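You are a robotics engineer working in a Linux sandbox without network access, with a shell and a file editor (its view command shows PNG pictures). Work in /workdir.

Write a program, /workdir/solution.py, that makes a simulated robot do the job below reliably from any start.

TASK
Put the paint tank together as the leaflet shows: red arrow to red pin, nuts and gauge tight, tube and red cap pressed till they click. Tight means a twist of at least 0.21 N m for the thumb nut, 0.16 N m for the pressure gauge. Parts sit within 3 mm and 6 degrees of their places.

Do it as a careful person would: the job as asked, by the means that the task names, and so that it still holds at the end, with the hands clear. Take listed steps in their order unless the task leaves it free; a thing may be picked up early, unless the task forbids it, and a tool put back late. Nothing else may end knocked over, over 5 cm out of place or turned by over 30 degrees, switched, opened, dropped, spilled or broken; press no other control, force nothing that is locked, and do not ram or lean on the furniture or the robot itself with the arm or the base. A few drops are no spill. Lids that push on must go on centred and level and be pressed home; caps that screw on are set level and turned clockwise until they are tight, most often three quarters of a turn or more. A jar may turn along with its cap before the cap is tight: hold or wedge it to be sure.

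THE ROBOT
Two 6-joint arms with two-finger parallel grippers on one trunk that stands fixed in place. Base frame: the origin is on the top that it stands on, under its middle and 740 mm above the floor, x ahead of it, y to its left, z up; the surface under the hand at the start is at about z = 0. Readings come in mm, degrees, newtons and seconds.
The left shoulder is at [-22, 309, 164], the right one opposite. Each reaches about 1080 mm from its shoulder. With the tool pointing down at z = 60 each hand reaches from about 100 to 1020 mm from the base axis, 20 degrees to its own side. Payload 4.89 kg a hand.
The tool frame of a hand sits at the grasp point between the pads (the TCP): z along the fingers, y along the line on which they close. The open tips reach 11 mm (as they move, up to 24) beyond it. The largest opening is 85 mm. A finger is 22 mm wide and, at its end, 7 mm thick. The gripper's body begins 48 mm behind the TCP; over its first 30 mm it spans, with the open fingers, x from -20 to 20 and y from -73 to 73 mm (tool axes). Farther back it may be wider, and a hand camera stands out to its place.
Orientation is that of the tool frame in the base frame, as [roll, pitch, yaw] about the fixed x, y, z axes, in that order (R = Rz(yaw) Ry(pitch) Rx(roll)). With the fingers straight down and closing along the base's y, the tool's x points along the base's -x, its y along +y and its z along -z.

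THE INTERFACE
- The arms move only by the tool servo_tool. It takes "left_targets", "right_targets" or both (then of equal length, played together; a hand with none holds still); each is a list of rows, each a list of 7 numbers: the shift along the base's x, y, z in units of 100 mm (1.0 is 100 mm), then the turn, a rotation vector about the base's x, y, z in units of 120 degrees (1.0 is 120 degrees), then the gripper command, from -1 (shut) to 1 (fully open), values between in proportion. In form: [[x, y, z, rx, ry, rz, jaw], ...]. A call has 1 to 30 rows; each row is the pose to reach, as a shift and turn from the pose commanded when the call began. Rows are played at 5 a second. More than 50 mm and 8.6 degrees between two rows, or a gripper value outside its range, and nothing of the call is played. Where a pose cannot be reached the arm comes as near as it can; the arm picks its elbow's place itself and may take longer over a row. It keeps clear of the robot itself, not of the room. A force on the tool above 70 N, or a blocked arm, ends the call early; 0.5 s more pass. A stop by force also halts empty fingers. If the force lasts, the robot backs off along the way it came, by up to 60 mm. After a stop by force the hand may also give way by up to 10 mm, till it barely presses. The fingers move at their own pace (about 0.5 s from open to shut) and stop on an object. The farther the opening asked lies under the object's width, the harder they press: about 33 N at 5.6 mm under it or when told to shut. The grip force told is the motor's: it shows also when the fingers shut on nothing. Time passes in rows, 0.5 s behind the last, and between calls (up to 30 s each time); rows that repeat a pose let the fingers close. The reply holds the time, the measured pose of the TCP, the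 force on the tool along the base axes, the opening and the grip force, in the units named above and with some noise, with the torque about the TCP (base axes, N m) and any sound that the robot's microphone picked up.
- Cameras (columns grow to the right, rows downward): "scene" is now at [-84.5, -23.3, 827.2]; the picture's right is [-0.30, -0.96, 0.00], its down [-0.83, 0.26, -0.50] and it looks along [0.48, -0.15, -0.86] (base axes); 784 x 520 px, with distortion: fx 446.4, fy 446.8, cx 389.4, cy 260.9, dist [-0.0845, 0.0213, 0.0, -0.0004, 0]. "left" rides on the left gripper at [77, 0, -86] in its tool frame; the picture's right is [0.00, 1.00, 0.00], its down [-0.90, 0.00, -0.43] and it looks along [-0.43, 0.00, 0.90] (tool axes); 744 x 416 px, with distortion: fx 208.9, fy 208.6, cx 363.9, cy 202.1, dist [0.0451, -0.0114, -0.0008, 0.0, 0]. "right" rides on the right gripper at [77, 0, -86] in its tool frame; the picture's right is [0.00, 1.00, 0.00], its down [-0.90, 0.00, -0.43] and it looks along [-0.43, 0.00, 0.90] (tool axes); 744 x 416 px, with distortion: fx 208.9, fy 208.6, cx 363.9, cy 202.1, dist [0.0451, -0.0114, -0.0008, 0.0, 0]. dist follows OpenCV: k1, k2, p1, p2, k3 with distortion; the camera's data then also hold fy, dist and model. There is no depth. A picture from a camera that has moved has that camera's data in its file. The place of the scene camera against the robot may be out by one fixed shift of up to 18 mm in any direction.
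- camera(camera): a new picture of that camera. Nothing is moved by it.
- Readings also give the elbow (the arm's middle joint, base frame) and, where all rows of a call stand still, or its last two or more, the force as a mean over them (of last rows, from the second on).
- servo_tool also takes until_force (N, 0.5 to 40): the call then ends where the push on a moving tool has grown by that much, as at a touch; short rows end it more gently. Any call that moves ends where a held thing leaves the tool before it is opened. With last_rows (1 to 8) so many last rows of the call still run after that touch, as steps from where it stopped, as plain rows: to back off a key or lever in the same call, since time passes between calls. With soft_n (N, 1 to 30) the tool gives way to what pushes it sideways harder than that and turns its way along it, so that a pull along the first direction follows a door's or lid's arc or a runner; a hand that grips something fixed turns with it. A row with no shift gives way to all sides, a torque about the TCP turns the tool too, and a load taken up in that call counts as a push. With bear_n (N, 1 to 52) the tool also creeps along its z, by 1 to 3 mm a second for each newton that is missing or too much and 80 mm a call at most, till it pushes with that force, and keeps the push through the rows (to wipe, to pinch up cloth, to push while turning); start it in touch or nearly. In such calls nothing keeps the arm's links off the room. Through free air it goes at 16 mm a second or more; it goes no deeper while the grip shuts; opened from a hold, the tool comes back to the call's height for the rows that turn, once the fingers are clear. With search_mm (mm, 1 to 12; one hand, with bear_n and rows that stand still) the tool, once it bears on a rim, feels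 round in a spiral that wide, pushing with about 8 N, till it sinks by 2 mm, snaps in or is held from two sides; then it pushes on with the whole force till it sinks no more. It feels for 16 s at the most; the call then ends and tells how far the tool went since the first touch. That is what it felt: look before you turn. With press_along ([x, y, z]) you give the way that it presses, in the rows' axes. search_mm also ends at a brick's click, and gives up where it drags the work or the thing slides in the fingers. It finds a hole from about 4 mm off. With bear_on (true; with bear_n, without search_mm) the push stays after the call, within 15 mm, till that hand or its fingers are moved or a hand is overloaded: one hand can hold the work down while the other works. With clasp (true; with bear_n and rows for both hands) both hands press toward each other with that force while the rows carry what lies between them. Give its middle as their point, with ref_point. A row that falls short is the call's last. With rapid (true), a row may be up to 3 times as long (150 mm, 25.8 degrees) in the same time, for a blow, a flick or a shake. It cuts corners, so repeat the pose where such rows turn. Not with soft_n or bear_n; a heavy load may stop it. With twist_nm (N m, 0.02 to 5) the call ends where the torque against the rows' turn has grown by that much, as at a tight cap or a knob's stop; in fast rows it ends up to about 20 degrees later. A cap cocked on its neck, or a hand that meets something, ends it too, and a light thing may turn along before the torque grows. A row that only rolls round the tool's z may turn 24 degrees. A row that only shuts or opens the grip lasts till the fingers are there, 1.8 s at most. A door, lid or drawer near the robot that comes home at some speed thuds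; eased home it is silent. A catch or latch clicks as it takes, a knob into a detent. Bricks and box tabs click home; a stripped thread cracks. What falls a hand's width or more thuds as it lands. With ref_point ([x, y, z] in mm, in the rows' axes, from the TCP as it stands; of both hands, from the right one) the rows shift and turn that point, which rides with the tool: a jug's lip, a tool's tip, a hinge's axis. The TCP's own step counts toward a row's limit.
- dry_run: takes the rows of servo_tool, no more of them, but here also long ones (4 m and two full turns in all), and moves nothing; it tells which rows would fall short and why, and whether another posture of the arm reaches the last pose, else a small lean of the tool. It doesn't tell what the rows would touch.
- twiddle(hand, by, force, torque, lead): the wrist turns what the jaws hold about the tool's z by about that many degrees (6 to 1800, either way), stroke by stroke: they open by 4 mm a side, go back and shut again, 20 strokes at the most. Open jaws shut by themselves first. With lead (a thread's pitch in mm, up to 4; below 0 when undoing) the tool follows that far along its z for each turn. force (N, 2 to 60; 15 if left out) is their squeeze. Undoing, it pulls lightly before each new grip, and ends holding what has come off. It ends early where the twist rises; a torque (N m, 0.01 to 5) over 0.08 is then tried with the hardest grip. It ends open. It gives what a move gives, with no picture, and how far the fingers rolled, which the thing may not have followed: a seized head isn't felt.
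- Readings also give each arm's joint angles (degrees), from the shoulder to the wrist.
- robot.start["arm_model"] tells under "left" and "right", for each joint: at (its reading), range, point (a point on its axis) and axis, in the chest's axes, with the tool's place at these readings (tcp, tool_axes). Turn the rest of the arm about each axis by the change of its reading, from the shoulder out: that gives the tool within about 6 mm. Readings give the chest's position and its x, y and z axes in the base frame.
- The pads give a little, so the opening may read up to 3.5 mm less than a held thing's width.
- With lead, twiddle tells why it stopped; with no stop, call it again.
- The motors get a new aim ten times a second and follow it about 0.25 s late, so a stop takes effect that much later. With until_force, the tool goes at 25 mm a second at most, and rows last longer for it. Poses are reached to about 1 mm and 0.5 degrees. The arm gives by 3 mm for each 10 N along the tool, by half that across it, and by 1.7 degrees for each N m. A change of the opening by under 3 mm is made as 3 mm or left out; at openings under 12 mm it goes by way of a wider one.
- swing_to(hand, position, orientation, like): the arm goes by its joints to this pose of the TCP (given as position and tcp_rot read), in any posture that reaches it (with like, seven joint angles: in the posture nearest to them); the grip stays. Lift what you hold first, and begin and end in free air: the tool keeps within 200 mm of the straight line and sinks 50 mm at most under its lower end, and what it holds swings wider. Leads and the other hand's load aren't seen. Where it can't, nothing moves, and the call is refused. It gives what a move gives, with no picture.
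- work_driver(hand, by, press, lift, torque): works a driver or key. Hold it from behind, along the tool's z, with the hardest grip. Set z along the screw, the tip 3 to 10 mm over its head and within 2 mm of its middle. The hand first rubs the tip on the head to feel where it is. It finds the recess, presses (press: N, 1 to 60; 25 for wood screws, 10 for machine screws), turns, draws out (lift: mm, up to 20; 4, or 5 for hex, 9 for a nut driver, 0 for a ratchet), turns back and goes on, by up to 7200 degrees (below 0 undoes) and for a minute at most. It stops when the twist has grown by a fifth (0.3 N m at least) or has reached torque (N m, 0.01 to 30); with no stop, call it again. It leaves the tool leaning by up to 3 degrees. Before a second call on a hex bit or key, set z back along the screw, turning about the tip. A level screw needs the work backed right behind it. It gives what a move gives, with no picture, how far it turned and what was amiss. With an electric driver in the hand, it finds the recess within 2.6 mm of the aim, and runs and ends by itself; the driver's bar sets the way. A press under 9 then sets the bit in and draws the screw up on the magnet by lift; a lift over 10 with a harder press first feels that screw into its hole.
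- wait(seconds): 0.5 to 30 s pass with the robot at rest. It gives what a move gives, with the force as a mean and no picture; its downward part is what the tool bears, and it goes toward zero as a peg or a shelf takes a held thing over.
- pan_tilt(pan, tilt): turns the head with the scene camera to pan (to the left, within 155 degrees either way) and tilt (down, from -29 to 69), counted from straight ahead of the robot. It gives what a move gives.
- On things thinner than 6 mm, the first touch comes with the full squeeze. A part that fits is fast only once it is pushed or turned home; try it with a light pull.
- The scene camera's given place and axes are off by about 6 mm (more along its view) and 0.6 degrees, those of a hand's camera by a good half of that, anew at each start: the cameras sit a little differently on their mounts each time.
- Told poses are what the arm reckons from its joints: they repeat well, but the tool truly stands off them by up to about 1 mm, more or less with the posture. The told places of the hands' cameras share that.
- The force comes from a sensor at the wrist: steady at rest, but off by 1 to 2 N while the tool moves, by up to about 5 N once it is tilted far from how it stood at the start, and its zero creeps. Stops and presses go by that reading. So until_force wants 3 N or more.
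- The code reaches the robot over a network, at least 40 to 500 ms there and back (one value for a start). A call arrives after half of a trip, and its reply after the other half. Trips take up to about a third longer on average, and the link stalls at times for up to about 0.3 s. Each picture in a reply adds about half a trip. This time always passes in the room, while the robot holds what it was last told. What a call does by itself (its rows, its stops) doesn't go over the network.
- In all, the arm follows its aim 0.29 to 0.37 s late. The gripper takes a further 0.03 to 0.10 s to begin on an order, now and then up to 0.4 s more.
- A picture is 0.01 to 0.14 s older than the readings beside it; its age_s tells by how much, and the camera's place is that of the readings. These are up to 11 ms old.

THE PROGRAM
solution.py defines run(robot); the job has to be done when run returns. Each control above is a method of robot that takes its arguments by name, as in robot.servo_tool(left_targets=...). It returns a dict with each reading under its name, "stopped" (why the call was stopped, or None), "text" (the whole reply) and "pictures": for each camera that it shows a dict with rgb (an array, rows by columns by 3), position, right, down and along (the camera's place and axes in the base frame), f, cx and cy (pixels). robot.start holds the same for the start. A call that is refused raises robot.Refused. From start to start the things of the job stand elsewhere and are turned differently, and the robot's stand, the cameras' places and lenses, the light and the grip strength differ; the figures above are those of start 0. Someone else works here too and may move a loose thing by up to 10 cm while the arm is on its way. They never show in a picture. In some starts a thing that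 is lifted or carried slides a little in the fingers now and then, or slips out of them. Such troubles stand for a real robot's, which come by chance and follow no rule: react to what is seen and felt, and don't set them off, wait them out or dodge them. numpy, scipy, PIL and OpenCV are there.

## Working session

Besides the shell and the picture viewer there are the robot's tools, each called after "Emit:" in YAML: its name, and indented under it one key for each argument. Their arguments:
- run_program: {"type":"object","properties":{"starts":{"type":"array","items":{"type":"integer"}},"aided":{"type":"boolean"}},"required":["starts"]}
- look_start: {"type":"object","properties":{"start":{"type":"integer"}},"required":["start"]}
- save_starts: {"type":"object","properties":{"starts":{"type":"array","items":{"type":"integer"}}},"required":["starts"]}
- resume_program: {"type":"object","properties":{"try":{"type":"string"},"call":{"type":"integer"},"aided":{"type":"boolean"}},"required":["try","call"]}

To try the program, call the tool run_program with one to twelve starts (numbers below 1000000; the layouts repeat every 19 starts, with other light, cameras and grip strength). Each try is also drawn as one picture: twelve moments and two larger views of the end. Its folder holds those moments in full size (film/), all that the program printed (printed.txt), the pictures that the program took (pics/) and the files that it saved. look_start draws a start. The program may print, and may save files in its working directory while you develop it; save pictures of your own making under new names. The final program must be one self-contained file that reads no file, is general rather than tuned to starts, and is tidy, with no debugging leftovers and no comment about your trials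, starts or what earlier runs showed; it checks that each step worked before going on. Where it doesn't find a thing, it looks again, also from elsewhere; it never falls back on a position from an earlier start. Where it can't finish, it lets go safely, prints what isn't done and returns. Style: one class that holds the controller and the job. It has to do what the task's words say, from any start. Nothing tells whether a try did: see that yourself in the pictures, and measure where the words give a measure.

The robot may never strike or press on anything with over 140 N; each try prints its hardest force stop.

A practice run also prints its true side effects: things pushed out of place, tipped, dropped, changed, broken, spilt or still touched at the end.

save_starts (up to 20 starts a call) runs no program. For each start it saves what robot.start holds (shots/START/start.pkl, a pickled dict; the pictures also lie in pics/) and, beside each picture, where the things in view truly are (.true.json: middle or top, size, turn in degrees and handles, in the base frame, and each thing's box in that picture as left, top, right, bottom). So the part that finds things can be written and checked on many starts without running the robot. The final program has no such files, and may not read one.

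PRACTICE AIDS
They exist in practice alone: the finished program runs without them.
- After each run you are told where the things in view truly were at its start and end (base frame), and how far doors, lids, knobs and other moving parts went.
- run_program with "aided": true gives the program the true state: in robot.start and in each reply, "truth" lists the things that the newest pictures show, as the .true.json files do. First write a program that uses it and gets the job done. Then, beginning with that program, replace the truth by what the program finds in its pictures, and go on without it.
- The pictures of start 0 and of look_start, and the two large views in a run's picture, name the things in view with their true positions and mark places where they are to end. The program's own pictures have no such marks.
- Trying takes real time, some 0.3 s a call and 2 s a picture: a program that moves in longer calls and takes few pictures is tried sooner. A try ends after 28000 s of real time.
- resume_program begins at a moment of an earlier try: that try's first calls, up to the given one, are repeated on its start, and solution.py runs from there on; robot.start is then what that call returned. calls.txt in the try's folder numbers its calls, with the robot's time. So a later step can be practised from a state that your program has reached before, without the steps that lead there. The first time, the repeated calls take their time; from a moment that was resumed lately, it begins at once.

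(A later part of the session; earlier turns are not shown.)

```bash
cd /workdir && cat src/2_view.py src/3_match.py
```

```text
    # ------------------------------------------------------------------ pictures

    def look(self, camera=None):
        """A picture, by default from the hand's camera, once the robot has come to rest."""
        camera = camera or self.hand
        self.call("wait", seconds=0.5)
        return self.view(camera, self.robot.camera(camera=camera)["pictures"][camera])

    def view(self, camera, picture):
        """A picture with its camera's data and a mask of what the robot doesn't hide."""
        axes = np.array([picture["right"], picture["down"], picture["along"]]).T
        rgb = cv2.GaussianBlur(picture["rgb"].astype(np.float32), (0, 0), 0.6)
        red, green, blue = np.log(rgb + 8).transpose(2, 0, 1)
        view = SimpleNamespace(
            camera=camera, origin=np.array(picture["position"], float),
            axes=Rotation.from_matrix(axes).as_matrix(), bend=np.array(picture["dist"], float),
            focal=np.array([picture["f"], picture["fy"]]),
            middle=np.array([picture["cx"], picture["cy"]]),
            light=np.log(rgb.mean(2) + 8), dark=-np.log(rgb.max(2) + 8), red=red - green,
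            warm=green - blue)
        view.free = self.unhidden(view)
        return view

    def stand(self, view):
        """Where a camera truly stood: its told pose, corrected for how it sits on its mount."""
        mount = self.mount.get(view.camera, np.zeros(6))
        return (view.origin + view.axes @ mount[:3],
                view.axes @ Rotation.from_rotvec(mount[3:], degrees=True).as_matrix())

    def project(self, view, points):
        """The pixels of points; far outside the picture for those that the lens can't see."""
        origin, axes = self.stand(view)
        local = (points - origin) @ axes
        flat = local[..., :2] / np.maximum(local[..., 2:], 1e-3)
        beyond = np.maximum(np.linalg.norm(flat, axis=-1, keepdims=True) / 2.12, 1)
        x, y = np.moveaxis(flat / beyond, -1, 0)
        k1, k2, p1, p2, k3 = view.bend
        r2 = x * x + y * y
        scale = 1 + r2 * (k1 + r2 * (k2 + r2 * k3))
        bent = np.stack([x * scale + 2 * p1 * x * y + p2 * (r2 + 2 * x * x),
                         y * scale + 2 * p2 * x * y + p1 * (r2 + 2 * y * y)], -1)
        return bent * np.minimum(beyond, 10) * view.focal + view.middle

    def unhidden(self, view):
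        """The pixels that show neither the camera's own gripper nor an arm."""
        free = np.ones(view.light.shape, np.uint8)
        corner = np.array([(x, y, z) for x in (0, 1) for y in (0, 1) for z in (0, 1)], float)
        globe = np.vstack([polar(np.cos(t), np.arange(0, 360, 30), np.sin(t))
                           for t in np.radians([-70, -35, 0, 35, 70])])
        bodies = []
        for hand in HANDS:
            point, frame = self.pose(hand)
            corners = self.skeleton(self.posture(hand)[None], hand)[0]
            centres, radii, owners = self.arm_balls(corners)
            shown = owners < (5 if hand == view.camera else 9)
            bodies += [c + r * globe for c, r in zip(centres[0, shown], radii[shown])]
            if hand != view.camera:
                bodies += [point + frame @ ball[:3] + (ball[3] + 3) * globe
                           for ball in self.tool_balls(self.width(hand))]
                continue
            half, tip = self.width(hand) / 2, tip_reach(self.width(hand))
            pad = (-12, half - 1, tip - 42) + corner * (24, 13, 43)
            knuckle = np.vstack([(-16, half - 1, tip - 40) + corner * (32, 26, 8),
                                 (-21, 8, -70) + corner * (42, 62, 14)])
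            body = (-30, -38, -75) + corner * (60, 76, 28)
            bodies += [point + (part * (1, s, 1)) @ frame.T
                       for part in (pad, knuckle, body) for s in (-1, 1)]
        for body in bodies:
            self.cover_up(view, free, body)
        free[[0, 1, -2, -1]] = 0
        free[:, [0, 1, -2, -1]] = 0
        return free

    @staticmethod
    def sample(image, pixels):
        """An image's values at pixels of any array shape; 0 outside it."""
        return map_coordinates(image, [pixels[..., 1], pixels[..., 0]], order=1, output=float)

    # ------------------------------------------------------------------ finding shapes

    def slopes(self, view, channel, free, grid, z):
        """An image as seen from above at a height: its edge directions, and where it has data."""
        pixels = self.project(view, np.dstack([grid.real, grid.imag, np.full(grid.shape, z)]))
        pixels = pixels.astype(np.float32)
        image = cv2.remap(getattr(view, channel), pixels, None, cv2.INTER_LINEAR,
                          borderMode=cv2.BORDER_REPLICATE)
        seen = cv2.erode(cv2.remap(free, pixels, None, cv2.INTER_NEAREST), np.ones((3, 3)))
        along_x, along_y = np.gradient(cv2.GaussianBlur(image, (0, 0), 0.8))
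        slope = along_x + 1j * along_y
        faint = 0.02 if channel == "light" else 0.08
        return seen * slope / np.sqrt(np.abs(slope) ** 2 + faint ** 2), seen

    def scan(self, view, rings, middle, span, behind=()):
        """Places round a point where concentric rings show, the best first, with their scores."""
        widest = max(ring.radius for ring in rings)
        pitch = 2.0 if widest > 30 else 1.4
        steps = np.arange(-span - widest, span + widest, pitch)
        grid = (middle[0] + steps)[:, None] + 1j * (middle[1] + steps)
        away = grid - complex(*view.origin[:2])
        free = self.unshaded(view, behind, middle[2])
        score = shown = 0.0
        for ring in rings:
            near = np.arange(-int(ring.radius / pitch) - 1, int(ring.radius / pitch) + 2) * pitch
            offset = near[:, None] + 1j * near
            band = np.maximum(1 - np.abs(np.abs(offset) - ring.radius) / pitch, 0)
            band /= band.sum() * len(rings)
            outward = -np.exp(1j * np.angle(offset))
            field, seen = self.slopes(view, ring.channel, free, grid, middle[2] + ring.top)
            if ring.foot is not None:
                low, _ = self.slopes(view, ring.channel, free, grid, middle[2] + ring.foot)
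                field = (field * (ring.sign * (field * away.conj()).real > 0)
                         + low * (ring.sign * (low * away.conj()).real <= 0))
            field, outward = (ring.sign * field, outward) if ring.sign else (field**2, outward**2)
            score = score + fftconvolve(field, band * outward.conj(), "same").real
            shown = shown + fftconvolve(seen, band, "same")
        score = score / np.maximum(shown, 0.6)
        peaks = (score == maximum_filter(score, int(min(widest, 20)))) & (score > 0.2)
        peaks &= np.abs(grid - complex(*middle[:2])) < span * 1.3
        order = np.argsort(-score[peaks])[:12]
        return [(np.array([g.real, g.imag, middle[2]]), s)
                for g, s in zip(grid[peaks][order], score[peaks][order])]

    def unshaded(self, view, things, level):
        """A view's free pixels less those that things cover with what stands above a level."""
        free = view.free.copy()
        for item in things:
            for x, y, radius, foot, top in item.columns():
                rim = (x, y, 0) + polar(radius, np.arange(0, 360, 15))
                if top > level + 0.5:
                    ends = [rim + z * UP for z in (max(foot, level), top)]
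                    self.cover_up(view, free, np.vstack(ends))
        return free

    def cover_up(self, view, mask, corners):
        """Clears the pixels of a mask that a convex body covers."""
        ahead = corners[(corners - view.origin) @ view.axes[:, 2] > 5]
        if len(ahead) > 2:
            cv2.fillConvexPoly(mask, cv2.convexHull(self.project(view, ahead).astype(np.int32)), 0)

    def contrast(self, view, channel, points, gaps):
        """How clearly a channel is higher a gap before points than a gap beyond them."""
        before, beyond = self.project(view, points - gaps), self.project(view, points + gaps)
        image = getattr(view, channel)
        seen = self.sample(view.free, before) * self.sample(view.free, beyond) > 0.99
        return seen * np.tanh((self.sample(image, before) - self.sample(image, beyond)) / 0.15)

    @staticmethod
    def outline(ring, eye):
        """Points of a ring as seen from a place, with their tangents and outward normals."""
        centre = polar(ring.out, ring.angle)
        if ring.sides:
            faces = np.repeat(ring.angle + 180 + np.arange(ring.sides) * 360 / ring.sides, 7)
            along = np.tile(np.linspace(-0.7, 0.7, 7), ring.sides) * np.tan(np.pi / ring.sides)
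            points = polar(ring.radius, faces, ring.top) + polar(ring.radius * along, faces + 90)
            return centre + points, polar(1, faces + 90), polar(1, faces)
        angles = np.linspace(0, 360, int(np.clip(1.2 * ring.radius + 12, 16, 90)), endpoint=False)
        if ring.foot is None:
            points = polar(ring.radius, angles, ring.top)
            return centre + points, polar(1, angles + 90), polar(1, angles)
        toward, away = bearing(eye - centre), apart(eye, centre)
        half = np.degrees(np.arccos(ring.radius / max(away, ring.radius)))
        facing, length = np.abs(wrap(angles - toward)) < half, max(ring.top - ring.foot, 0)
        count = int(length * away / np.linalg.norm(eye - centre) / 2) * (half > 0)
        pieces = ((angles[facing != (eye[2] > ring.top)], ring.top, 1),
                  (angles[facing != (eye[2] < ring.foot)], ring.foot, -1),
                  (toward + np.tile([-half, half], count),
                   np.repeat(np.linspace(ring.foot, ring.top, count + 2)[1:-1], 2), 0))
        return np.hstack([(centre + polar(ring.radius, a, z), polar(abs(end), a + 90, 1 - abs(end)),
                           polar(1, a, end * (length > 0))) for a, z, end in pieces])

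    def edges(self, view, free, ring, pose, reach):
        """The edges that a picture shows near a ring's outline, to a fraction of a pixel."""
        axes = stance(pose)
        local, tangents, normals = self.outline(ring, (view.origin - pose[:3]) @ axes)
        pixels, ahead, outside = (self.project(view, pose[:3] + (local + 0.2 * d) @ axes.T)
                                  for d in (0, tangents, normals))
        across = (ahead - pixels)[:, ::-1] * (1, -1)
        across *= np.sign((across * (outside - pixels)).sum(1))[:, None]
        across /= np.linalg.norm(across, axis=1)[:, None] + 1e-9
        steps = np.arange(-reach - 1, reach + 1.01, 0.25)
        lines = pixels[:, None] + steps[:, None] * across[:, None]
        seen = self.sample(free, lines[:, ::4]).min(1) > 0.99
        profile = cv2.remap(getattr(view, ring.channel), lines.astype(np.float32), None,
                            cv2.INTER_CUBIC)
        if ring.channel == "light":
            profile = np.exp(profile) / np.exp(profile).mean(1, keepdims=True)
        rise, steps = profile[:, 4:] - profile[:, :-4], steps[2:-2]
        strength = rise * ring.sign if ring.sign else np.abs(rise)
        middle = strength[:, 1:-1]
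        crest = (middle >= strength[:, :-2]) & (middle > strength[:, 2:]) & (middle > 0)
        best = 1 + np.argmax(crest * middle / (1 + (steps[1:-1] / reach) ** 2), 1)
        rows = np.arange(len(best))
        a, b, c = (strength[rows, best + i] for i in (-1, 0, 1))
        found = seen & crest[rows, best - 1] & (b > (0.025 if ring.channel == "light" else 0.06))
        offset = steps[best] + 0.125 * (a - c) / np.minimum(a - 2 * b + c, -1e-9)
        channel = (1, 0) if ring.channel == "light" else (0, 1)
        return SimpleNamespace(
            view=view, local=local[found], across=across[found], count=len(seen), seen=seen.sum(),
            pixels=(pixels + offset[:, None] * across)[found],
            bloom=np.outer(np.sign(rise[rows, best])[found], channel))

    def fit(self, views, rings, pose, slack, behind=(), mount=None, in_sight=0.35):
        """Fits a thing's pose, and a camera's mount if one is named, to the edges in views.

        The slack tells how far each value of the pose may be off. Gives the pose and the
        share of the outline in sight that bears it out.
        """
        reaches = (14, 7, 3, 1.5) if slack[0] > 5 else (4, 2.5, 1.5)
        state = np.r_[pose, self.mount[mount] if mount else np.zeros(6), 0.0, 0.0]
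        slack = np.r_[slack, np.repeat([3.0, 0.4] if mount else [0, 0], 3), 0.2, 0.8]
        loose, first = slack > 0, np.r_[pose, np.zeros(8)]
        axis = stance(pose)[:, 2]
        level = pose[2] + min(height * axis[2] - ring.radius * np.hypot(*axis[:2]) for ring in rings
                              for height in (ring.top, ring.foot) if height is not None)
        masks = [self.unshaded(view, behind, level + 1) for view in views]

        def misses(values):
            state[loose] = values
            if mount:
                self.mount[mount] = state[6:12].copy()
            axes, strain = stance(state), (state - first)[loose] / slack[loose] * 0.3
            return np.concatenate([
                ((self.project(e.view, state[:3] + e.local @ axes.T) - e.pixels) * e.across).sum(1)
                - e.bloom @ state[12:] for e in found] + [strain])

        for reach in reaches:
            found = [self.edges(view, free, ring, state[:6], reach)
                     for view, free in zip(views, masks) for ring in rings]
            result = least_squares(misses, state[loose], loss="cauchy", f_scale=reach / 5,
                                   x_scale=slack[loose], max_nfev=25)
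            allowed = np.concatenate([np.abs(e.bloom) @ (0.8, 1.4) for e in found])
            near = (np.abs(misses(result.x)[:-loose.sum()]) < allowed).sum()
        least = in_sight * sum(e.count for e in found) / np.sqrt(len(views))
        return state[:6], near / max(sum(e.seen for e in found), least)
```

```bash
cd /workdir && cat src/4_survey.py
```

```text
    # ------------------------------------------------------------------ finding the things

    def find_wall(self, views):
        """The y of the side wall, where the grey top meets the warmer wall on the tank's right."""
        x, y = np.meshgrid(np.arange(150, 700, 12.0), self.tank.place[1] - np.arange(150, 700, 3.0))
        points = np.dstack([x, y, 0 * x])
        score = sum(self.contrast(view, "warm", points, np.array([0, 7.0, 0])).mean(1)
                    for view in views)
        return y[np.argmax(score), 0] if score.max() > 0.35 else None

    def find_leaflet(self, views):
        """The leaflet on its sloping stand behind the tank, by the edges of the white sheet."""
        half, share = LEAFLET_WIDTH / 2, np.linspace(0.03, 0.9, 10)[:, None]
        flank = share * (LEAFLET_DEPTH, 0, LEAFLET_HEIGHT)
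        points = np.vstack([np.linspace((0, -half + 8, 3), (0, half - 8, 3), 24),
                            flank + (0, half, 3), flank + (0, -half, 3)])
        gaps = np.repeat([(-1.0, 0, 0), (0, 1, 0), (0, -1, 0)], (24, 10, 10), 0)
        best = np.array([self.tank.place[0] + 230, self.tank.place[1], 0.0])
        for spans, steps in (((130, 200, 6), (8, 10, 3)), ((10, 12, 3), (2, 2, 1))):
            poses = best + np.stack(np.meshgrid(*(np.arange(-a, a + 1, b) for a, b
                                                  in zip(spans, steps))), -1).reshape(-1, 3)
            axes = np.swapaxes(spin("z", poses[:, 2:]), 1, 2)
            moved = (poses * (1, 1, 0))[:, None] + points @ axes
            score = sum(self.contrast(view, "light", moved, gaps @ axes * max(steps[0], 4)).mean(1)
                        for view in views)
            best = poses[np.argmax(score)]
        return Thing("leaflet", best * (1, 1, 0), best[2]) if score.max() > 0.5 else None

    def search(self, kind, views, middle, span, behind=(), fallen=False):
        """The places where views agree that a thing of a kind stands or lies, the surest first."""
        rings, least = FALLEN[kind][1:3] if fallen else (RINGS[kind], LEAST_SCORE[kind])
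        sightings = [(place, score) for view in views
                     for place, score in self.scan(view, rings, middle, span, behind)
                     if score > least and self.on_table(place)]
        places = []
        while sightings:
            votes = [sum(s for q, s in sightings if apart(p, q) < 10) for p, _ in sightings]
            best = sightings[np.argmax(votes)][0]
            places.append(np.mean([q for q, _ in sightings if apart(best, q) < 10], 0))
            sightings = [(q, s) for q, s in sightings if apart(best, q) >= 10]
        return places

    def on_table(self, place):
        """Whether a place lies on the free part of the top."""
        return (min(apart(place, base) for base in (*self.base.values(), (0, 0))) > 80
                and (self.wall is None or place[1] > self.wall)
                and (self.leaflet is None or self.leaflet_gap(place * (1, 1, 0)) > 0))

    def find_mark(self, views, place, out, z):
        """The angle round a place at which a red mark shows, or None."""
        angles = np.arange(0, 360, 1.0)
        redness = np.zeros(len(angles))
        for view in views:
            pixels = self.project(view, place + polar(out, angles[:, None], z))
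            red = (self.sample(view.red, pixels) - self.sample(view.warm, pixels)).mean(1)
            red = np.convolve(np.r_[red[-1], red, red[0]], np.ones(3) / 3, "valid")
            redness += np.maximum(red - np.median(red), 0) * self.sample(view.free, pixels).min(1)
        if redness.max() < 0.25:
            return None
        near = np.abs(wrap(angles - angles[np.argmax(redness)])) < 16
        near &= redness > redness.max() / 2
        return bearing(polar(redness[near], angles[near]).sum(0))

    def measure(self, item, views, guesses, slack):
        """A thing's pose near the guess that the views bear out best, or None if there is none."""
        behind = [other for other in self.things + [self.held] if other not in (item, None)
                  and (item.kind, other.kind) != ("liner", "tank") and item is not self.held]
        best, most = None, 0.4 if item.tipped else 0.55
        for guess in guesses:
            pose, support = self.fit(views, item.rings, guess, slack, behind)
            if support > most and apart(pose, guess) < max(8, 2.5 * slack[0]):
                best, most = pose, support + 0.02
        return best

    def locate(self, item, views, span):
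        """Finds a standing thing again within a span of where it was; true if it shows."""
        mark = MARKS.get(item.kind)
        others = [other for other in self.things if other.kind == item.kind and other is not item]
        guesses = [item.pose]
        for place in () if item.tipped else self.search(item.kind, views, item.place, span)[:4]:
            yaw = self.find_mark(views, place, *mark) if mark else item.yaw
            if yaw is not None and all(apart(place, other.place) > 15 for other in others):
                guesses.insert(-1, (*place, yaw, *item.tilt))
        leans = item.kind in WIDE and item.tilt.any()
        slack = PLAY[item.kind] if leans else (3, 3, 0, 2 * bool(mark), 0, 0)
        pose = self.measure(item, views, guesses, slack)
        if pose is not None:
            item.pose = pose
            self.place_block()
        return pose is not None

    def place_block(self):
        """Puts the block that holds the gauge and the tube where those two are."""
        gauge, tube = ([item for item in self.loose(kind) if not item.tipped] for kind in REST)
        if gauge and tube and abs(apart(gauge[0].place, tube[0].place) - BLOCK_PITCH) < 10:
            self.block.yaw = bearing(tube[0].place - gauge[0].place)
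        if tube:
            self.block.place = tube[0].place * (1, 1, 0) - polar(BLOCK_PITCH / 2, self.block.yaw)

    def loose(self, kind):
        return [item for item in self.things if item.kind == kind and item.spot is None]

    def fitted(self, kind):
        return [item for item in self.things if item.kind == kind and item.spot is not None]

    def lacks(self, kind):
        """Whether the leaflet shows more parts of a kind than have been found."""
        needed = {step.spot for step in STEPS if step.kind == kind}
        return len(self.loose(kind) + self.fitted(kind)) < len(needed)

    def on_tank(self, spot, z):
        return self.tank.place + polar(spot[0], self.tank.yaw + spot[1], z)

    def follow_tank(self, views, span=20):
        """Finds the tank again, by its cover once that is on; true if it shows."""
        guide = (self.fitted("cover") or [self.tank])[0]
        if not self.locate(guide, views, span):
            return False
        self.note_tank(guide.place, guide.yaw)
        return True

    def note_tank(self, place, yaw):
        """Notes where the tank stands, and with it all that is fitted to it."""
        self.tank.place, self.tank.yaw = place * (1, 1, 0), yaw
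        for item in self.things:
            if item.spot is not None:
                item.place, item.yaw = self.on_tank(item.spot, item.place[2]), yaw

    def look_from(self, point, yaw):
        """A picture from the clear pose that is nearest to the one wished for."""
        steps = (0, -40, 40, -90, 90)
        options = np.array([(x, y, z, turn) for x in steps for y in steps for z in (0, 60)
                            for turn in (0, -15, 15, -30, 30)])
        points = point + options[:, :3]
        axes = np.array([tool_axes(yaw + turn) for turn in options[:, 3]])
        room = self.clearance(self.solve(points, axes))
        best = np.argmax(np.minimum(room, 20) - 0.1 * np.linalg.norm(options, axis=1))
        if room[best] < 5:
            raise Setback("the arm has no room for a look")
        self.travel(points[best], axes[best])
        return self.look()

    def looks(self, place, stops):
        """Pictures from stops that are given as x, y, z from a place and yaw."""
        self.set_fingers(OPEN)
        views = []
        for *offset, yaw in stops:
            try:
                views.append(self.look_from(place + offset, yaw))
            except Setback as trouble:
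                print(f"a view is left out: {trouble}")
        return views

    def tour(self, stray=0.0):
        """Pictures of the whole top, from above the tank and from both of its sides.

        The poses are scattered by a share of their usual spacing, to see behind things.
        """
        side = -150 if self.wall is None else self.wall - self.tank.place[1] + 220
        stops = np.array([(45, 0, 260, 0), (100, 150, 340, 0), (0, 25, 400, 90),
                          (-60, 230, 340, 180), (-45, 0, 260, 180), (0, side, 340, 180),
                          (0, -25, 400, -90), (130, side, 340, 0)])
        scatter = stray * self.chance.uniform(-1, 1, stops.shape) * (90, 70, 0, 45)
        views = self.looks(self.tank.place, stops + scatter)
        if not views:
            raise Setback("the arm gets no view of the top")
        return views

    def park(self):
        """Takes the hand up and out of the way."""
        inward = 0 if self.hand == "left" else 130
        self.travel(self.base[self.hand] * (1, 1, 0) + (330, inward, 450), tool_axes(0))

    def calibrate(self, views):
        """Finds how the hand's camera sits on its mount, from views of the tank at several yaws."""
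        self.mount[self.hand] = np.zeros(6)
        marks = [(view, self.project(view, place + FLANGE_Z * UP)) for view in views
                 for place in self.search("tank", [view], self.tank.place, 40)[:1]]
        if len(marks) < 3:
            raise Setback("the hand's camera doesn't see the tank")

        def misses(values):
            self.mount[self.hand] = values[2:]
            return np.concatenate([self.project(view, np.r_[values[:2], FLANGE_Z]) - pixel
                                   for view, pixel in marks] + [values[2:5] / 4, values[5:] / 0.5])

        rough = least_squares(misses, np.r_[self.tank.place[:2], np.zeros(6)], loss="soft_l1").x
        self.mount[self.hand], self.tank.place = rough[2:], np.r_[rough[:2], 0]
        pin = self.find_mark(views, self.tank.place, *MARKS["tank"])
        if pin is None:
            raise Setback("the red pin is not to be seen")
        pose, support = self.fit(views, DETAILS["tank"], (*self.tank.place, pin, 0, 0),
                                 (5, 5, 0, 3, 0, 0), mount=self.hand)
        if support < 0.5:
            raise Setback("the views of the tank disagree")
        self.tank.place, self.tank.yaw = pose[:3], pose[3]

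    def seated(self, item, views):
        """The pose of a part in its seat, or None if the views don't show it there."""
        seat = SEATS[item.kind]
        guesses = [(*self.on_tank(item.spot, z), self.tank.yaw, 0, 0)
                   for z in {seat.rest, seat.home}]
        for z in (COLLAR_Z, PIN_Z) if item.kind == "gasket" else ():
            places = self.search("gasket", views, self.on_tank(item.spot, z), 40)
            guesses += [(*place, 0, 0, 0) for place in places[:1]]
        return self.measure(item, views, guesses, PLAY.get(item.kind, (0.3, 0.3, 4, 0, 0, 0)))

    def take_stock(self, views):
        """Finds all parts that are still to be fitted; the one in turn may be in its seat."""
        kind, spot, _ = self.steps[0]
        self.things = [self.tank] + [item for item in self.things if item.spot is not None
                                     and (item.kind, item.spot) != (kind, spot)]
        item = Thing(kind, self.on_tank(spot, SEATS[kind].rest), self.tank.yaw, spot=spot)
        if self.seated(item, views) is not None:
            self.things.append(item)
        for kind in filter(self.lacks, ("liner", "cover", "gasket", "tube", "gauge", "nut", "cap")):
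            middle = np.array([*self.tank.place[:2], REST.get(kind, 0.0)])
            for place in self.search(kind, views, middle, 420, self.things):
                item = Thing(kind, place)
                if self.lacks(kind) and self.locate(item, views, 12):
                    self.things.append(item)
        self.place_block()
        self.things.append(self.block)

    def lie_of(self, kind, views, ground):
        """How well views bear out a fallen part over a point of a surface, and how it then lies."""
        def sight(view):
            free = self.unshaded(view, self.things, ground[2])
            pixels = self.project(view, ground + polar(12, np.arange(0, 360, 45), 12))
            return self.sample(free, pixels).mean() / np.linalg.norm(view.origin - ground)

        views, fits = sorted(views, key=sight)[-3:], []
        for angle in FALLEN[kind].tilts:
            headings = 1 if angle in (0, 180) else 36 if kind == "tube" else 8
            for tilt in polar(angle, np.arange(headings) * 360 / headings)[:, :2]:
                guess, play = lying(kind, ground, tilt), 4 * (headings > 1)
                if kind == "cover":
                    guess[3] = self.find_mark(views, guess[:3], *MARKS[kind]) or 0
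                slack = (6, 6, play / 2, 2 * (kind == "cover"), play, play)
                pose, support = self.fit(views, FALLEN[kind].rings, guess, slack, self.things,
                                         in_sight=1.3)
                support *= np.abs(Thing(kind, pose[:3], tilt=pose[4:]).ground - ground).max() < 15
                fits.append((support + 0.05 * (play == 0) + 0.02 * (angle == 0), pose))
        return max(fits, key=lambda fit: fit[0])

    def seek_fallen(self, kind, views):
        """Looks for a part that may lie any way up, on the table or the cover; true if found."""
        surfaces = [(0, 420)] + [(COVER_Z + PLATE, 70)] * len(self.fitted("cover"))
        fits = [self.lie_of(kind, views, ground) for z, span in surfaces for fallen in (False, True)
                for ground in self.search(kind, views, self.tank.place + z * UP, span, self.things,
                                          fallen)[:1 + 3 * fallen]]
        support, pose = max(fits, key=lambda fit: fit[0], default=(0, None))
        if support < 0.35:
            return False
        item = Thing(kind, pose[:3], tilt=pose[4:])
        ground = item.ground * (1, 1, 0) + UP * (COVER_Z + PLATE) * (item.ground[2] > COLLAR_Z)
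        height = 200 if kind in WIDE else 110
        close = self.looks(ground, [(0, 0, height, yaw) for yaw in (0, 110, -110)])
        support, item.pose = self.lie_of(kind, close + views, ground)
        if support > 0.45:
            item.rings = FALLEN[kind].rings if item.tipped else item.rings
            self.things.append(item)
        return item in self.things

    def overview(self):
        """Finds the tank, the wall and the leaflet roughly, turning the head if need be."""
        views = [self.view(*named) for named in self.robot.start["pictures"].items()]
        for pan in (None, -35, 0, -60, 30):
            if pan is not None:
                self.call("pan_tilt", pan=pan, tilt=55)
                views.append(self.look("scene"))
            for place in self.search("tank", views, np.array([400.0, -100, 0]), 550)[:1]:
                self.tank = Thing("tank", place)
                self.things = [self.tank]
                self.wall, self.leaflet = self.find_wall(views), self.find_leaflet(views)
            if self.wall is not None and self.leaflet is not None:
                return
        if self.tank is None:
            raise Setback("the tank is not to be seen")

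    def survey(self, stray):
        """Finds the tank and the room round it, sets up the hand's camera, and takes stock."""
        self.overview()
        self.hand = "left"
        self.park()
        self.hand = "right"
        views = self.tour(stray)
        self.calibrate(views)
        self.tank_home = self.tank.place
        self.wall = self.find_wall(views) or self.wall
        self.leaflet = self.find_leaflet(views) or self.leaflet
        self.take_stock(views)
```

```bash
cd /workdir && cat src/5_handle.py
```

```text
    # ------------------------------------------------------------------ handling a part

    @staticmethod
    def holds(item):
        """The ways to hold a part, each with what it costs.

        A hold is the tool's pose in the part's frame, and whether it comes along its own axis.
        """
        kind, grip = item.kind, GRIPS[item.kind]
        up = spin("x", -item.tipped) @ UP
        height = (item.place - item.ground)[2] + grip.height * up[2] if item.tipped else grip.height
        yaws = (90, -90) if grip.out or kind == "cover" or item.tipped else (90,)
        leans = [*range(-grip.lean, grip.lean + 1, 5), *(-120, -90, 90, 120) * bool(item.tipped)]
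        ways = [(yaw, lean) for lean in leans for yaw in yaws]
        for yaw, lean in [(-90, 130)] if item.tipped > 150 else ways:
            axes = spin("y", 3 * (kind == "liner")) @ tool_axes(yaw, lean)
            corner = np.abs(up @ axes) @ (11, 0, tip_reach(grip.width) - grip.depth)
            point = (grip.out, 0, grip.height) - grip.depth * axes[:, 2]
            flat = abs(lean) > 60
            point += up * max(corner + (5 if flat and kind in SMALL else 2) - height, 0)
            cost = 0.06 * abs(lean) + 0.05 * max(lean, 0) + 2 * flat
            cost += 3 * (kind == "tube" and lean < -15)
            if up @ axes[:, 2] < -0.3:
                yield cost, (point, axes, False)
                if abs(lean) > 15 and (kind not in REST or item.tipped):
                    yield cost + 0.2, (point, axes, True)

    def approach(self, item, hold, pose, stops, opening):
        """The merit of the best way to hold a part that has a pose, and the part's yaw for it.

        The stops are distances along the way there.
        """
        yaw = bearing(pose[4:]) if on_side(pose) else pose[3]
        free = item.kind != "cover" and not on_side(pose)
        for changes in (np.arange(0, 360, 4.0), np.arange(-3.0, 4.0)) if free else [np.zeros(1)]:
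            turns = stance([*pose[:3], yaw, *pose[4:]]) @ spin("z", changes[:, None])
            points, axes = pose[:3] + turns @ hold[0], turns @ hold[1]
            way = -axes[:, :, 2] if hold[2] else UP
            postures = np.vstack([self.solve(points + stop * way, axes) for stop in stops])
            room = self.clearance(postures, opening, item).reshape(len(stops), -1).min(0)
            roll = postures[:len(changes), 5]
            merit = np.interp(room, (-999, 0, 6, 25), (-2500, 0, 6.3, 7.25))
            merit -= 0.003 * np.nan_to_num(np.abs(roll) + 0.3 * np.abs(roll - self.posture()[5]))
            for shunned in self.shunned:
                merit -= 2.5 * (np.linalg.norm(turn_between(shunned, axes), axis=1) < 25)
            yaw += changes[np.argmax(merit)]
        return merit.max(), yaw

    def seat_approach(self, item, hold, spot):
        """The same for a part's seat, which lies at a radius and an angle on the tank."""
        seat = SEATS[item.kind]
        low = {"liner": 40, "gasket": 128}.get(item.kind, max(seat.rest + 8, seat.lowest))
        pose = np.r_[self.on_tank(spot, low), self.tank.yaw, LEVEL]
        return self.approach(item, (*hold[:2], False), pose, (0, seat.rim + SEAT_HOVER - low),
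                             GRIPS[item.kind].opening)

    def choose_hold(self, item, spot):
        """The hold that suits both where a part lies and where it goes: merit, hold and yaw."""
        best = -np.inf, None, None
        for cost, hold in sorted(self.holds(item), key=lambda option: option[0]):
            if best[0] > 7 - cost:
                break
            merit, yaw = self.approach(item, hold, item.pose, (0, HOVER / 2, HOVER),
                                       GRIPS[item.kind].opening)
            if merit - cost > best[0]:
                at_seat = self.seat_approach(item, hold, spot)[0]
                # A part that has tipped over may as well be set down and taken anew.
                merit = min(merit, max(at_seat, 0) if item.tipped else at_seat)
            if merit - cost > best[0]:
                best = merit - cost, hold, yaw
        return best

    def grasp(self, item, spot):
        """Shuts the fingers on a part, after a last look at it from close by."""
        self.set_fingers(GRIPS[item.kind].opening)
        for _ in range(3):
            planned = item.place
            merit, hold, yaw = self.choose_hold(item, spot)
            if merit < NO_ROOM:
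                raise Setback(f"the hand has no room at the {item.kind}")
            point, axes = tool_pose(hold, item.place, yaw, item.tilt)
            way = -axes[:, 2] if hold[2] else UP
            self.travel(point + HOVER * way, axes)
            self.way_out = way
            if not self.locate(item, [self.look()], 40):
                raise Setback(f"the {item.kind} is not where it was")
            if apart(item.place, planned) < 4:
                break
        if item.kind != "cover":
            item.yaw = bearing(item.tilt) if on_side(item.pose) else yaw
        self.reach(item, *tool_pose(hold, item.place, item.yaw, item.tilt))
        self.set_fingers(0)
        if not self.grips(item):
            raise Setback(f"the fingers missed the {item.kind}")

    def make_room(self, item, spot):
        """Slides the tank a little by its cover's boss, if it is in the arm's way to a part."""
        cover, here, yaw = self.fitted("cover"), self.tank.place, self.tank.yaw
        best, goal = self.choose_hold(item, spot)[0] + 3, None
        if best > 3 or not cover:
            return
        others = np.vstack([other.columns() for other in self.things
                            if other.spot is None and other is not self.tank])
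        for place in self.tank_home + polar(TANK_SLIDE, np.arange(0, 360, 30)):
            rim = place + polar(FLANGE_RADIUS, np.arange(0, 360, 10))
            gaps = np.hypot(*(others[:, :2] - place[:2]).T) - others[:, 2] - FLANGE_RADIUS
            if gaps.min() > 5 and (self.leaflet is None or self.leaflet_gap(rim).min() > 5):
                self.note_tank(place, yaw)
                merit = self.choose_hold(item, spot)[0]
                if merit > best and self.choose_hold(cover[0], cover[0].spot)[0] > 0:
                    best, goal = merit, place
        self.note_tank(here, yaw)
        if goal is None:
            return
        self.grasp(cover[0], cover[0].spot)
        self.shift((goal - cover[0].place) * (1, 1, 0), step=3, until_force=25)
        self.note_tank(self.pose()[0], cover[0].yaw)
        self.set_fingers(GRIPS["cover"].opening)
        self.rise()
        if not self.follow_tank([self.look()]):
            raise Setback("the tank is not where it was slid to")

    def pick(self, item, spot):
        """Takes up a part."""
        self.make_room(item, spot)
        self.grasp(item, spot)
        self.things.remove(item)
        self.held, self.source, tipped = item, item.ground, item.tipped
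        if item.kind in WIDE and self.source[2] < 20:
            self.clearing = self.source
        self.note_hold(item.pose)
        self.regard(self.look(), [item.pose], PLAY.get(item.kind, (3, 3, 0, 0, 0, 0)))
        self.rise()
        if item.kind in WIDE:
            self.check_slide(self.look())
        if tipped and self.seat_approach(item, self.hold, spot)[0] < 0:
            self.put_back()
            raise Setback(f"the {item.kind} has to be taken anew")

    def reach(self, item, point, axes):
        """Goes from the hover to a pose at a part, gently."""
        self.move(point + (HOVER - 10) * self.way_out, axes, step=8)
        arrived = self.move(point, axes, step=5, until_force=8)
        if not arrived and "blocked" not in self.reply["stopped"]:
            arrived = self.move(point, axes, step=2, until_force=8)
        if not arrived or np.linalg.norm(self.pose()[0] - point) > 2.5:
            raise Setback(f"the hand doesn't get to the {item.kind}")

    def note_hold(self, pose):
        """Notes where the tool is on the held part, which has a pose."""
        (point, axes), grip, own = self.pose(), GRIPS[self.held.kind], stance(pose)
        offset = point - pose[:3]
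        if not grip.out:
            offset -= axes[:, 1] * ((offset - grip.height * own[:, 2]) @ axes[:, 1])
        self.hold = offset @ own, own.T @ axes

    def held_pose(self):
        """The pose of the held part, by the tool's pose and the hold."""
        point, axes = self.pose()
        own = axes @ self.hold[1].T
        tilt = tilt_of(own[:, 2])
        yaw = bearing(stance([0, 0, 0, 0, *tilt]).T @ own[:, 0])
        self.held.pose = np.r_[point - own @ self.hold[0], yaw, tilt]
        return self.held.pose

    def regard(self, view, guesses, slack):
        """Measures how the part sits in the fingers."""
        pose = self.measure(self.held, [view], guesses, slack)
        if pose is not None:
            self.note_hold(pose)
        self.held_pose()

    def check_slide(self, view):
        """Measures how far the part has slid down in the fingers, if it is large enough to tell."""
        pose = self.held_pose()
        if self.held.kind not in SMALL:
            self.regard(view, [pose - (0, 0, slide, 0, 0, 0) for slide in (0, 4, 8, 12)],
                        PLAY.get(self.held.kind, (0, 0, 3, 0, 0, 0)))

    def check_tip(self, view):
        """Measures how the tube hangs, by where its tip shows against the bare cover."""
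        tip = self.held_pose()[:3]
        sight = tip - view.origin
        if np.hypot(*sight[:2]) < 45:
            return
        bare = self.on_tank((45, 180), COVER_Z + PLATE)
        self.travel(self.pose()[0] + bare + sight * 65 / sight[2] - tip, self.heading)
        view = self.look()
        self.check_slide(view)
        pose = self.held_pose()
        head = pose[:3] + GRIPS["tube"].height * stance(pose)[:, 2]
        steps = np.arange(-15, 15, 0.3)
        tips = pose[:3] + np.stack(np.meshgrid(steps, steps, [0.0]), -1).reshape(-1, 1, 3)

        def step_up(angles, shares):
            outward = polar(1, bearing(-sight) + np.array(angles))
            middles = tips + np.array(shares)[:, None] * (head - tips)
            outer, inner = (self.sample(view.light, self.project(view, middles + r * outward))
                            for r in (ROD_RADIUS + 1.3, ROD_RADIUS - 1.3))
            return (outer - inner).mean(1)

        end = step_up((-30, 0, 30), (0, 0, 0))
        flanks = [step_up([side] * 3, (0.05, 0.15, 0.3)) for side in (-90, 90)]
        score = np.min([end, *flanks], 0).clip(0) * np.sum([end, *flanks], 0)
        tip = tips[np.argmax(score), 0]
        if score.max() > 0.06:
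            self.note_hold(np.r_[tip, pose[3], tilt_of(head - tip)])

    def sight_tank(self, axes):
        """Finds the tank from where the held part doesn't hide it; best with the tool as given."""
        sides = [(40, 190, 150), (40, -190, 150), (40, 210, 230), (40, -210, 230)]
        ahead = [] if self.held.kind in WIDE else [(46, 0, 182), (46, 0, 240), (90, 0, 300)]
        poses = [(self.tank.place + COVER_Z * UP - turn @ axes @ offset, turn @ axes)
                 for turn in spin("z", np.c_[[0, 30, -30, 60, -60, 90, -90]])
                 for offset in ahead + sides]
        points, frames = map(np.array, zip(*poses))
        for i in np.flatnonzero(self.clearance(self.solve(points, frames)) > 5)[:5]:
            self.travel(points[i], frames[i])
            view = self.look()
            self.check_slide(view)
            if self.follow_tank([view], 130):
                return view
        raise Setback("the tank is not to be seen")

    def bring(self, spot):
        """Carries the held part over its seat, measured afresh; gives the part's yaw there."""
        item = self.held
        for _ in range(3):
            planned = self.on_tank(spot, 0)
            merit, yaw = self.seat_approach(item, self.hold, spot)
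            if merit < NO_ROOM:
                raise Setback(f"the hand has no room at the {item.kind}'s seat")
            view = self.sight_tank(tool_pose(self.hold, planned, yaw)[1])
            if apart(planned, self.on_tank(spot, 0)) < 6:
                break
        yaw = self.tank.yaw if item.kind == "cover" else yaw
        if item.kind == "tube":
            self.check_tip(view)
        above = self.on_tank(spot, SEATS[item.kind].rim + SEAT_HOVER)
        self.travel(*tool_pose(self.hold, above, yaw))
        return yaw

    def insert(self, spot, yaw):
        """Lowers the held part into its seat, and tries close by where it meets the rim."""
        kind, seat = self.held.kind, SEATS[self.held.kind]
        aim = self.on_tank(spot, 0) - polar(LINER_SWING * (kind == "liner"), yaw)
        first = self.chance.uniform(0, 60)
        for nudge in [np.zeros(3), *polar(1.1, first + np.arange(0, 360, 60)),
                      *polar(2.2, first + np.arange(30, 360, 60))]:
            if kind not in SMALL:
                self.check_slide(self.look())
            point, axes = tool_pose(self.hold, aim + nudge + UP * (seat.rim + 4), yaw)
            self.move(point, axes, step=5, until_force=4)
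            point, axes = tool_pose(self.hold, aim + nudge + UP * seat.lowest, yaw)
            point[2] = max(point[2], COLLAR_Z + 2 + np.abs(axes[2]) @ (11, 7, tip_reach(0)))
            self.move(point, axes, step=2, until_force=4)
            if self.feel_in(seat) if kind in SMALL else self.held_pose()[2] < seat.entered:
                return
            self.shift(UP * max(seat.rim + 6 - self.held_pose()[2], 6), step=12)
        raise Setback(f"the {kind} doesn't go into its seat")

    def feel_in(self, seat):
        """Feels a small part into its seat; true if that then holds it from both sides."""
        still = np.zeros((5, 3))
        self.play(still, still, bear_n=6, press_along=[0, 0, -1])
        if self.held_pose()[2] > seat.entered:
            self.play(still, still, bear_n=6, press_along=[0, 0, -1], search_mm=3.5)
        if self.snapped:
            return True
        across, pushes = self.pose()[1][:, 1], []
        for step in (1.5 * UP, 1.8 * across, -3.6 * across, 1.8 * across):
            self.shift(step)
            pushes.append(self.reading("ft_force") @ across)
        return pushes[2] - pushes[1] > 5

    def release(self):
        """Lets go of the held part and lifts the hand off it."""
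        item, self.held = self.held, None
        self.things.append(item)
        self.set_fingers(GRIPS[item.kind].opening)
        self.rise()

    def put_back(self):
        """Sets the held part down where it was taken from, or else where a wide part has been."""
        item = self.held
        if not item:
            return
        upright = [(6 * (self.source[2] > 20), self.source, LEVEL), (3, self.clearing, LEVEL)]
        sideways = [(15, self.clearing, polar(90, heading)[:2]) for heading in range(0, 360, 20)]
        options = upright * (item.kind != "tube") + sideways * (item.kind not in WIDE)
        best, yaw, hold = -np.inf, item.yaw, (*self.hold[:2], False)
        for cost, ground, tilt in options:
            item.pose = lying(item.kind, ground, tilt, yaw)
            merit, turn = self.approach(item, hold, item.pose, (0, HOVER), self.width())
            if item.tipped and merit - cost > best:
                merit = min(merit, self.choose_hold(item, self.steps[0].spot)[0])
            if merit - cost > best:
                best, (point, axes) = merit - cost, tool_pose(self.hold, item.place, turn, tilt)
        self.travel(point + HOVER * UP, axes)
        self.move(point, axes, step=3, until_force=4)
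        self.held_pose()
        self.release()
```

```bash
cd /workdir && cat src/6_job.py src/9_run.py; cat tail_dev.py tail_quick.py tail_fall.py devlog.py
```

```text
    # ------------------------------------------------------------------ the steps

    def inspect(self, item, reach, opening):
        """Looks at a fitted part from straight above and gives its pose.

        The hand is left over it so that it can come down to a reach above the part's foot.
        """
        hold = (UP * reach, tool_axes(90), False)
        for _ in range(3):
            yaw = self.approach(item, hold, item.pose, (0, HOVER), opening)[1]
            self.travel(*tool_pose(hold, item.place + HOVER * UP, yaw))
            view = self.look()
            self.follow_tank([view])
            pose = self.seated(item, [view])
            if pose is not None:
                return pose
            self.shunned.append(self.heading)
        raise Setback(f"the {item.kind} is not to be seen in its seat")

    def settle(self, item):
        """Makes sure that a wide part lies level in the middle of its seat."""
        spot = item.spot
        for attempt in range(4):
            self.set_fingers(OPEN)
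            pose = self.inspect(item, 200 - item.place[2], OPEN)
            top = pose[:3] + item.bulk[0][-1] * stance(pose)[:, 2]
            off, high = apart(top, self.tank.place), pose[2] - SEATS[item.kind].home
            if item.kind == "liner":
                if off < 1.4 + 0.3 * attempt and high < 5:
                    return
                self.centre_liner(top)
            elif off < 2.5 and high < 2 and np.hypot(*pose[4:]) < 1.6:
                return
            else:
                item.pose, item.spot = pose, None
                self.install(item.kind, spot)
        raise Setback(f"the {item.kind} doesn't lie well in its seat")

    def centre_liner(self, middle):
        """Pushes the liner to the tank's middle with the shut fingertips, low on its inside."""
        toward = bearing(self.tank.place - middle)
        self.set_fingers(0)
        options = [(toward + turn, tool_axes(toward + turn + half, lean))
                   for turn in (0, 15, -15, 30, -30) for half, lean in ((180, -20), (0, 20))]
        for toward, axes in options:
            corner = tip_reach(0) * axes[:, 2] + spin("z", toward) @ spin("y", -20) @ (11, 0, 0)
            point = self.tank.place + polar(LINER_WALL, toward, 78) - corner
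            before = point - polar(10, toward)
            posture = self.solve((before + 70 * UP)[None], axes[None])
            if self.clearance(posture, 0, self.fitted("liner")[0])[0] > 5:
                break
        self.travel(before + 70 * UP, axes)
        if self.move(before, axes, step=5, until_force=4):
            self.move(point, axes, step=1, until_force=4)
            self.move(before, axes, step=5)
        self.rise()

    def screw(self, item, rounds):
        """Turns a part down its thread in rounds of 900 degrees; true once it is tight."""
        grip, seat, (lead, torque) = GRIPS[item.kind], SEATS[item.kind], THREADS[item.kind]
        reach, tight = grip.height + grip.depth + 2, False
        self.set_fingers(grip.opening)
        place = self.inspect(item, reach, grip.opening)[:3]
        place[2] = np.clip(place[2], seat.home, seat.rest)
        self.reach(item, place + UP * reach, self.pose()[1])
        for _ in range(rounds):
            self.call("twiddle", hand=self.hand, by=900, force=20, torque=torque, lead=lead)
            tight = "rose to the torque" in self.reply["text"]
            if tight or self.pose()[0][2] < seat.home + reach - 3:
                break
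        self.set_fingers(grip.opening)
        self.rise()
        return tight

    def run_down(self, item):
        """Turns a nut down until it is about a turn short of the cover."""
        self.screw(item, 2)
        item.place[2] = SEATS[item.kind].home + 1.5

    def tighten(self, item):
        """Turns a part tight, and makes sure that it is tight at the bottom of its thread."""
        grip, seat = GRIPS[item.kind], SEATS[item.kind]
        if not self.screw(item, 4):
            raise Setback(f"the {item.kind} is not tight")
        pose = self.inspect(item, grip.height + grip.depth, grip.opening)
        if pose[2] > (seat.home + seat.rest) / 2:
            raise Setback(f"the {item.kind} has jammed on its way down")
        item.place[2] = seat.home

    def press(self, item):
        """Presses a part with the shut fingertips until it clicks."""
        reach = item.bulk[-1][-1] + tip_reach(0)
        place = self.inspect(item, reach, 0)[:3]
        if self.snapped:
            return
        self.set_fingers(0)
        self.move(place + UP * (reach + 8), self.pose()[1], step=5, until_force=4)
        self.shift(-16 * UP, step=2, until_force=4)
        for _ in range(14):
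            if self.snapped or self.reading("ft_force")[2] > 55:
                break
            self.shift(-2 * UP)
        self.rise()
        if not self.snapped:
            raise Setback(f"the {item.kind} doesn't click")
        item.place[2] = SEATS[item.kind].home

    def install(self, kind, spot):
        """Fetches a part and sets it into its seat."""
        if not self.held:
            if not self.loose(kind):
                raise Setback(f"no {kind} is to be seen")
            self.pick(max(self.loose(kind), key=lambda item: self.choose_hold(item, spot)[0]), spot)
        item, self.snapped = self.held, False
        item.rings = DETAILS[kind]
        self.insert(spot, self.bring(spot))
        self.release()
        item.spot = spot
        item.pose = np.r_[self.on_tank(spot, SEATS[kind].rest), self.tank.yaw, LEVEL]
        return item

    def do_step(self, kind, spot, finish):
        """One step of the leaflet, from wherever an earlier attempt has left it."""
        there = [item for item in self.fitted(kind) if item.spot == spot]
        getattr(self, finish)(there[0] if there else self.install(kind, spot))

    def get_clear(self):
        """Takes the hand back from where a setback has left it."""
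        if not self.held:
            self.set_fingers(min(self.width() + 12, OPEN))
        self.rise()

    def recover(self, attempt):
        """Gets the hand clear and looks at everything anew, unless it keeps its part a while."""
        self.get_clear()
        if self.held and (self.held.kind not in REST or attempt % 3 == 0):
            self.put_back()
        if self.held:
            return
        kind, views = self.steps[0].kind, self.tour(stray=attempt > 1)
        known = [item.place for item in self.loose(kind) if not item.tipped]
        self.follow_tank(views, 130)
        self.take_stock(views)
        for item in self.loose(kind) if kind in ("nut", "cap") else ():
            if all(apart(item.place, place) > 5 for place in known):
                self.things.remove(item)
        while self.lacks(kind):
            if not self.seek_fallen(kind, views):
                break

    def attempt_step(self, attempt):
        """An attempt at the step in turn, from a fresh look if it isn't the first."""
        if self.block not in self.things:
            self.survey(stray=min(attempt / 2, 1))
        elif attempt:
            self.recover(attempt)
        self.do_step(*self.steps[0])

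    def work(self):
        """Takes the leaflet's steps in their order, then clears the hand away.

        A fit that finds no solution raises a ValueError, which counts as a setback.
        """
        attempt = 0
        while self.steps and attempt < ATTEMPTS:
            try:
                self.attempt_step(attempt)
                self.steps.pop(0)
                attempt, self.shunned = 0, []
            except (Setback, ValueError) as trouble:
                print(f"setback: {trouble}")
                self.shunned.append(self.heading)
                attempt += 1
        if self.steps:
            print("not done:", ", ".join(f"{step.kind} ({step.finish})" for step in self.steps))
        for action in (self.rise, self.put_back, self.park) if self.tank else ():
            try:
                action()
            except Setback as trouble:
                print(f"setback: {trouble}")


def run(robot):
    PaintTankJob(robot).work()

def run(robot):
    import sys; sys.path.insert(0,'/workdir'); import devlog
    J=PaintTankJob(robot)
    devlog.instrument(J,robot)
    J.work()

def run(robot):
    import sys; sys.path.insert(0,'/workdir'); import devlog
    J=PaintTankJob(robot)
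    J.run_down=lambda item: J.inspect(item, GRIPS[item.kind].height+GRIPS[item.kind].depth, GRIPS[item.kind].opening)
    J.tighten=lambda item: item.kind=='gauge' and J.run_down(item)
    devlog.instrument(J,robot)
    J.work()

def run(robot):
    import sys; sys.path.insert(0,'/workdir'); import devlog
    J=PaintTankJob(robot)
    J.run_down=lambda item: J.inspect(item, GRIPS[item.kind].height+GRIPS[item.kind].depth, GRIPS[item.kind].opening)
    J.tighten=lambda item: item.kind=='gauge' and J.run_down(item)
    devlog.instrument(J,robot)
    rng=np.random.default_rng(int(1000*np.abs(robot.start['pictures']['scene']['position']).sum()))
    todo=dict(DROPS); bring=J.bring; done=set()
    def drop(spot):
        item=J.held; key=(item.kind,spot)
        if key in done or not todo.get(item.kind): return bring(spot)
        done.add(key); todo[item.kind]-=1
        for _ in range(200):
            a=rng.uniform(0,1); p=a*J.source+(1-a)*J.on_tank(spot,0)+rng.normal(0,30,3)*(1,1,0)
            p[2]=rng.uniform(150,260); lean=0 if item.kind in('tube',)+WIDE else rng.uniform(20,60) if item.kind=='gauge' else rng.uniform(70,LEAN)
            pose=np.r_[p,J.tank.yaw,polar(min(lean,24),rng.uniform(0,360))[:2]*max(lean/24,1)]
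            if item.kind in WIDE and apart(p,J.tank.place)<150: continue
            m,yaw=J.approach(item,(*J.hold[:2],False),pose,(0,20),J.width())
            if m>5: break
        J.travel(*tool_pose(J.hold,pose[:3],yaw,pose[4:]))
        J.say('DROP',item.kind,pose)
        J.held=None; J.set_fingers(J.width()+10)
        raise Setback('forced drop of '+item.kind)
    J.bring=drop
    J.work()
wrap=lambda d:(d+180)%360-180
import pickle, os, time, traceback, copy, cv2, numpy as np
def instrument(job, robot, trace=('make_room','pick','bring','insert','release','inspect','run_down','tighten','put_back','press','recover','sight_tank','take_stock','regard','locate','check_tip','centre_liner','feel_in','seek_fallen','lie_of')):
    """saves every view with its readings, for offline work, and prints a trace"""
    np.set_printoptions(precision=1,suppress=True,linewidth=220)
    os.makedirs('views',exist_ok=True); n=[0]; old=job.view; calls=[0]
    log=open('log.txt','w')
    def say(*a): print(*a,file=log,flush=True)
    job.say=say
    def state(): return copy.deepcopy({k:([tuple(x) for x in v] if k=='steps' else v if k not in('things','tank','block','leaflet','held') else None) for k,v in vars(job).items() if not callable(v) and k not in('robot','reply')})
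    def th(t): return t and {k:v for k,v in vars(t).items() if k!="rings"}
    def view(camera,picture):
        v=old(camera,picture)
        r={k:x for k,x in job.reply.items() if k not in('pictures','arm_model')}
        p={k:x for k,x in picture.items() if k!='rgb'}; p['png']=cv2.imencode('.png',picture['rgb'])[1]
        who=[f.name for f in traceback.extract_stack() if f.filename.endswith('solution.py')]
        pickle.dump(dict(camera=camera,picture=p,reply=r,state=state(),who=who,things=[th(t) for t in job.things],held=th(job.held),leaflet=th(job.leaflet),truth=last.get('truth'),call=calls[0]),open('views/%03d.pkl'%n[0],'wb')); v.n=n[0]
        t=last.get('truth'); t=t.get('things',[]) if isinstance(t,dict) else t or []
        k=job.held.kind if job.held else job.steps[0][0] if job.steps else 'tank'
        say('      view',n[0],'call',calls[0],who[-3:-1],[(x['name'][-5:],x['centre'][:2],x['foot_top_z'][0],x['yaw'],x['tilt']) for x in t if 'paint tank' in x['name'] or (k in x['name'] and (k!='nut' or np.hypot(*(np.array(x['centre'][:2])-r['right_position'][:2]))<60))])
        n[0]+=1
        return v
    last={}
    class Wrap:
        def __getattr__(s,a):
            f=getattr(robot,a)
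            if a in('start','Refused'): return f
            def g(**k):
                r=f(**k); calls[0]+=1
                if a=='camera': last['truth']=r.get('truth'); return r
                extra=[l[:150] for l in r['text'].split('\n') if l and not l.startswith(('left_','right_','left joints','right joints','chest','head','time_s','hardest press','stops so far'))]
                if extra: say('      call',calls[0],a,r['time_s'],r['right_position'],'F',r['right_ft_force'],'w',r['right_grip_width'],[e.replace('the force on the tool changed by as much as was asked','TOUCH').split('; the commanded')[0] for e in extra])
                return r
            return g
    job.robot=Wrap(); job.view=view
    def hook(name):
        f=getattr(job,name)
        def g(*a,**k):
            tag=[getattr(x,'kind',x) for x in a if type(x) in (tuple,str,float,int) or hasattr(x,'kind')]
            h0=job.held and job.held_pose()
            if name not in('make_room','regard','locate','release','sight_tank','bring','feel_in','lie_of'): say('%s %s call %d t %.0f'%(name,tag,calls[0],job.reply['time_s']))
            try: r=f(*a,**k)
            except Exception as e: say('   !!',name,repr(e)); raise
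            if name=='regard': say('   regard',h0[:3],'->',wrap(job.held_pose()-h0))
            if name=='locate' and len(a[1])==1: say('   locate',a[0].kind,r,a[0].place,round(a[0].yaw,1))
            if name=='inspect': say('   inspect',r,'off',None if r is None else np.array(r[:2])-job.on_tank(a[0].spot,0)[:2])
            if name=='pick': say('   hold lean %.0f'%np.degrees(np.arcsin(-job.hold[1][2,0])),'w',job.width(),job.posture())
            if name=='insert': say('   foot',job.held_pose(),job.reading('ft_force'))
            if name=='feel_in': say('   felt',r,np.array(getattr(job,'probe_log',0)),'z %.1f'%job.held_pose()[2])
            if name=='lie_of': say('   lie',a[0],len(a[1]),a[2],'%.2f'%r[0],r[1][:3],'tilt %.0f'%np.hypot(*r[1][4:]))
            if name=='make_room': say('   tank at',job.tank.place,round(job.tank.yaw,1))
            if name=='check_tip': say('   tip',getattr(job,'tip_log',None))
            if name=='take_stock': say('  ',[(t.kind,*t.place[:2].round().astype(int).tolist()) for t in job.things])
            return r
        setattr(job,name,g)
    for name in trace:
        if hasattr(job,name): hook(name)
    pickle.dump({k:x for k,x in robot.start.items() if k!='pictures'},open('views/start.pkl','wb'))
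```

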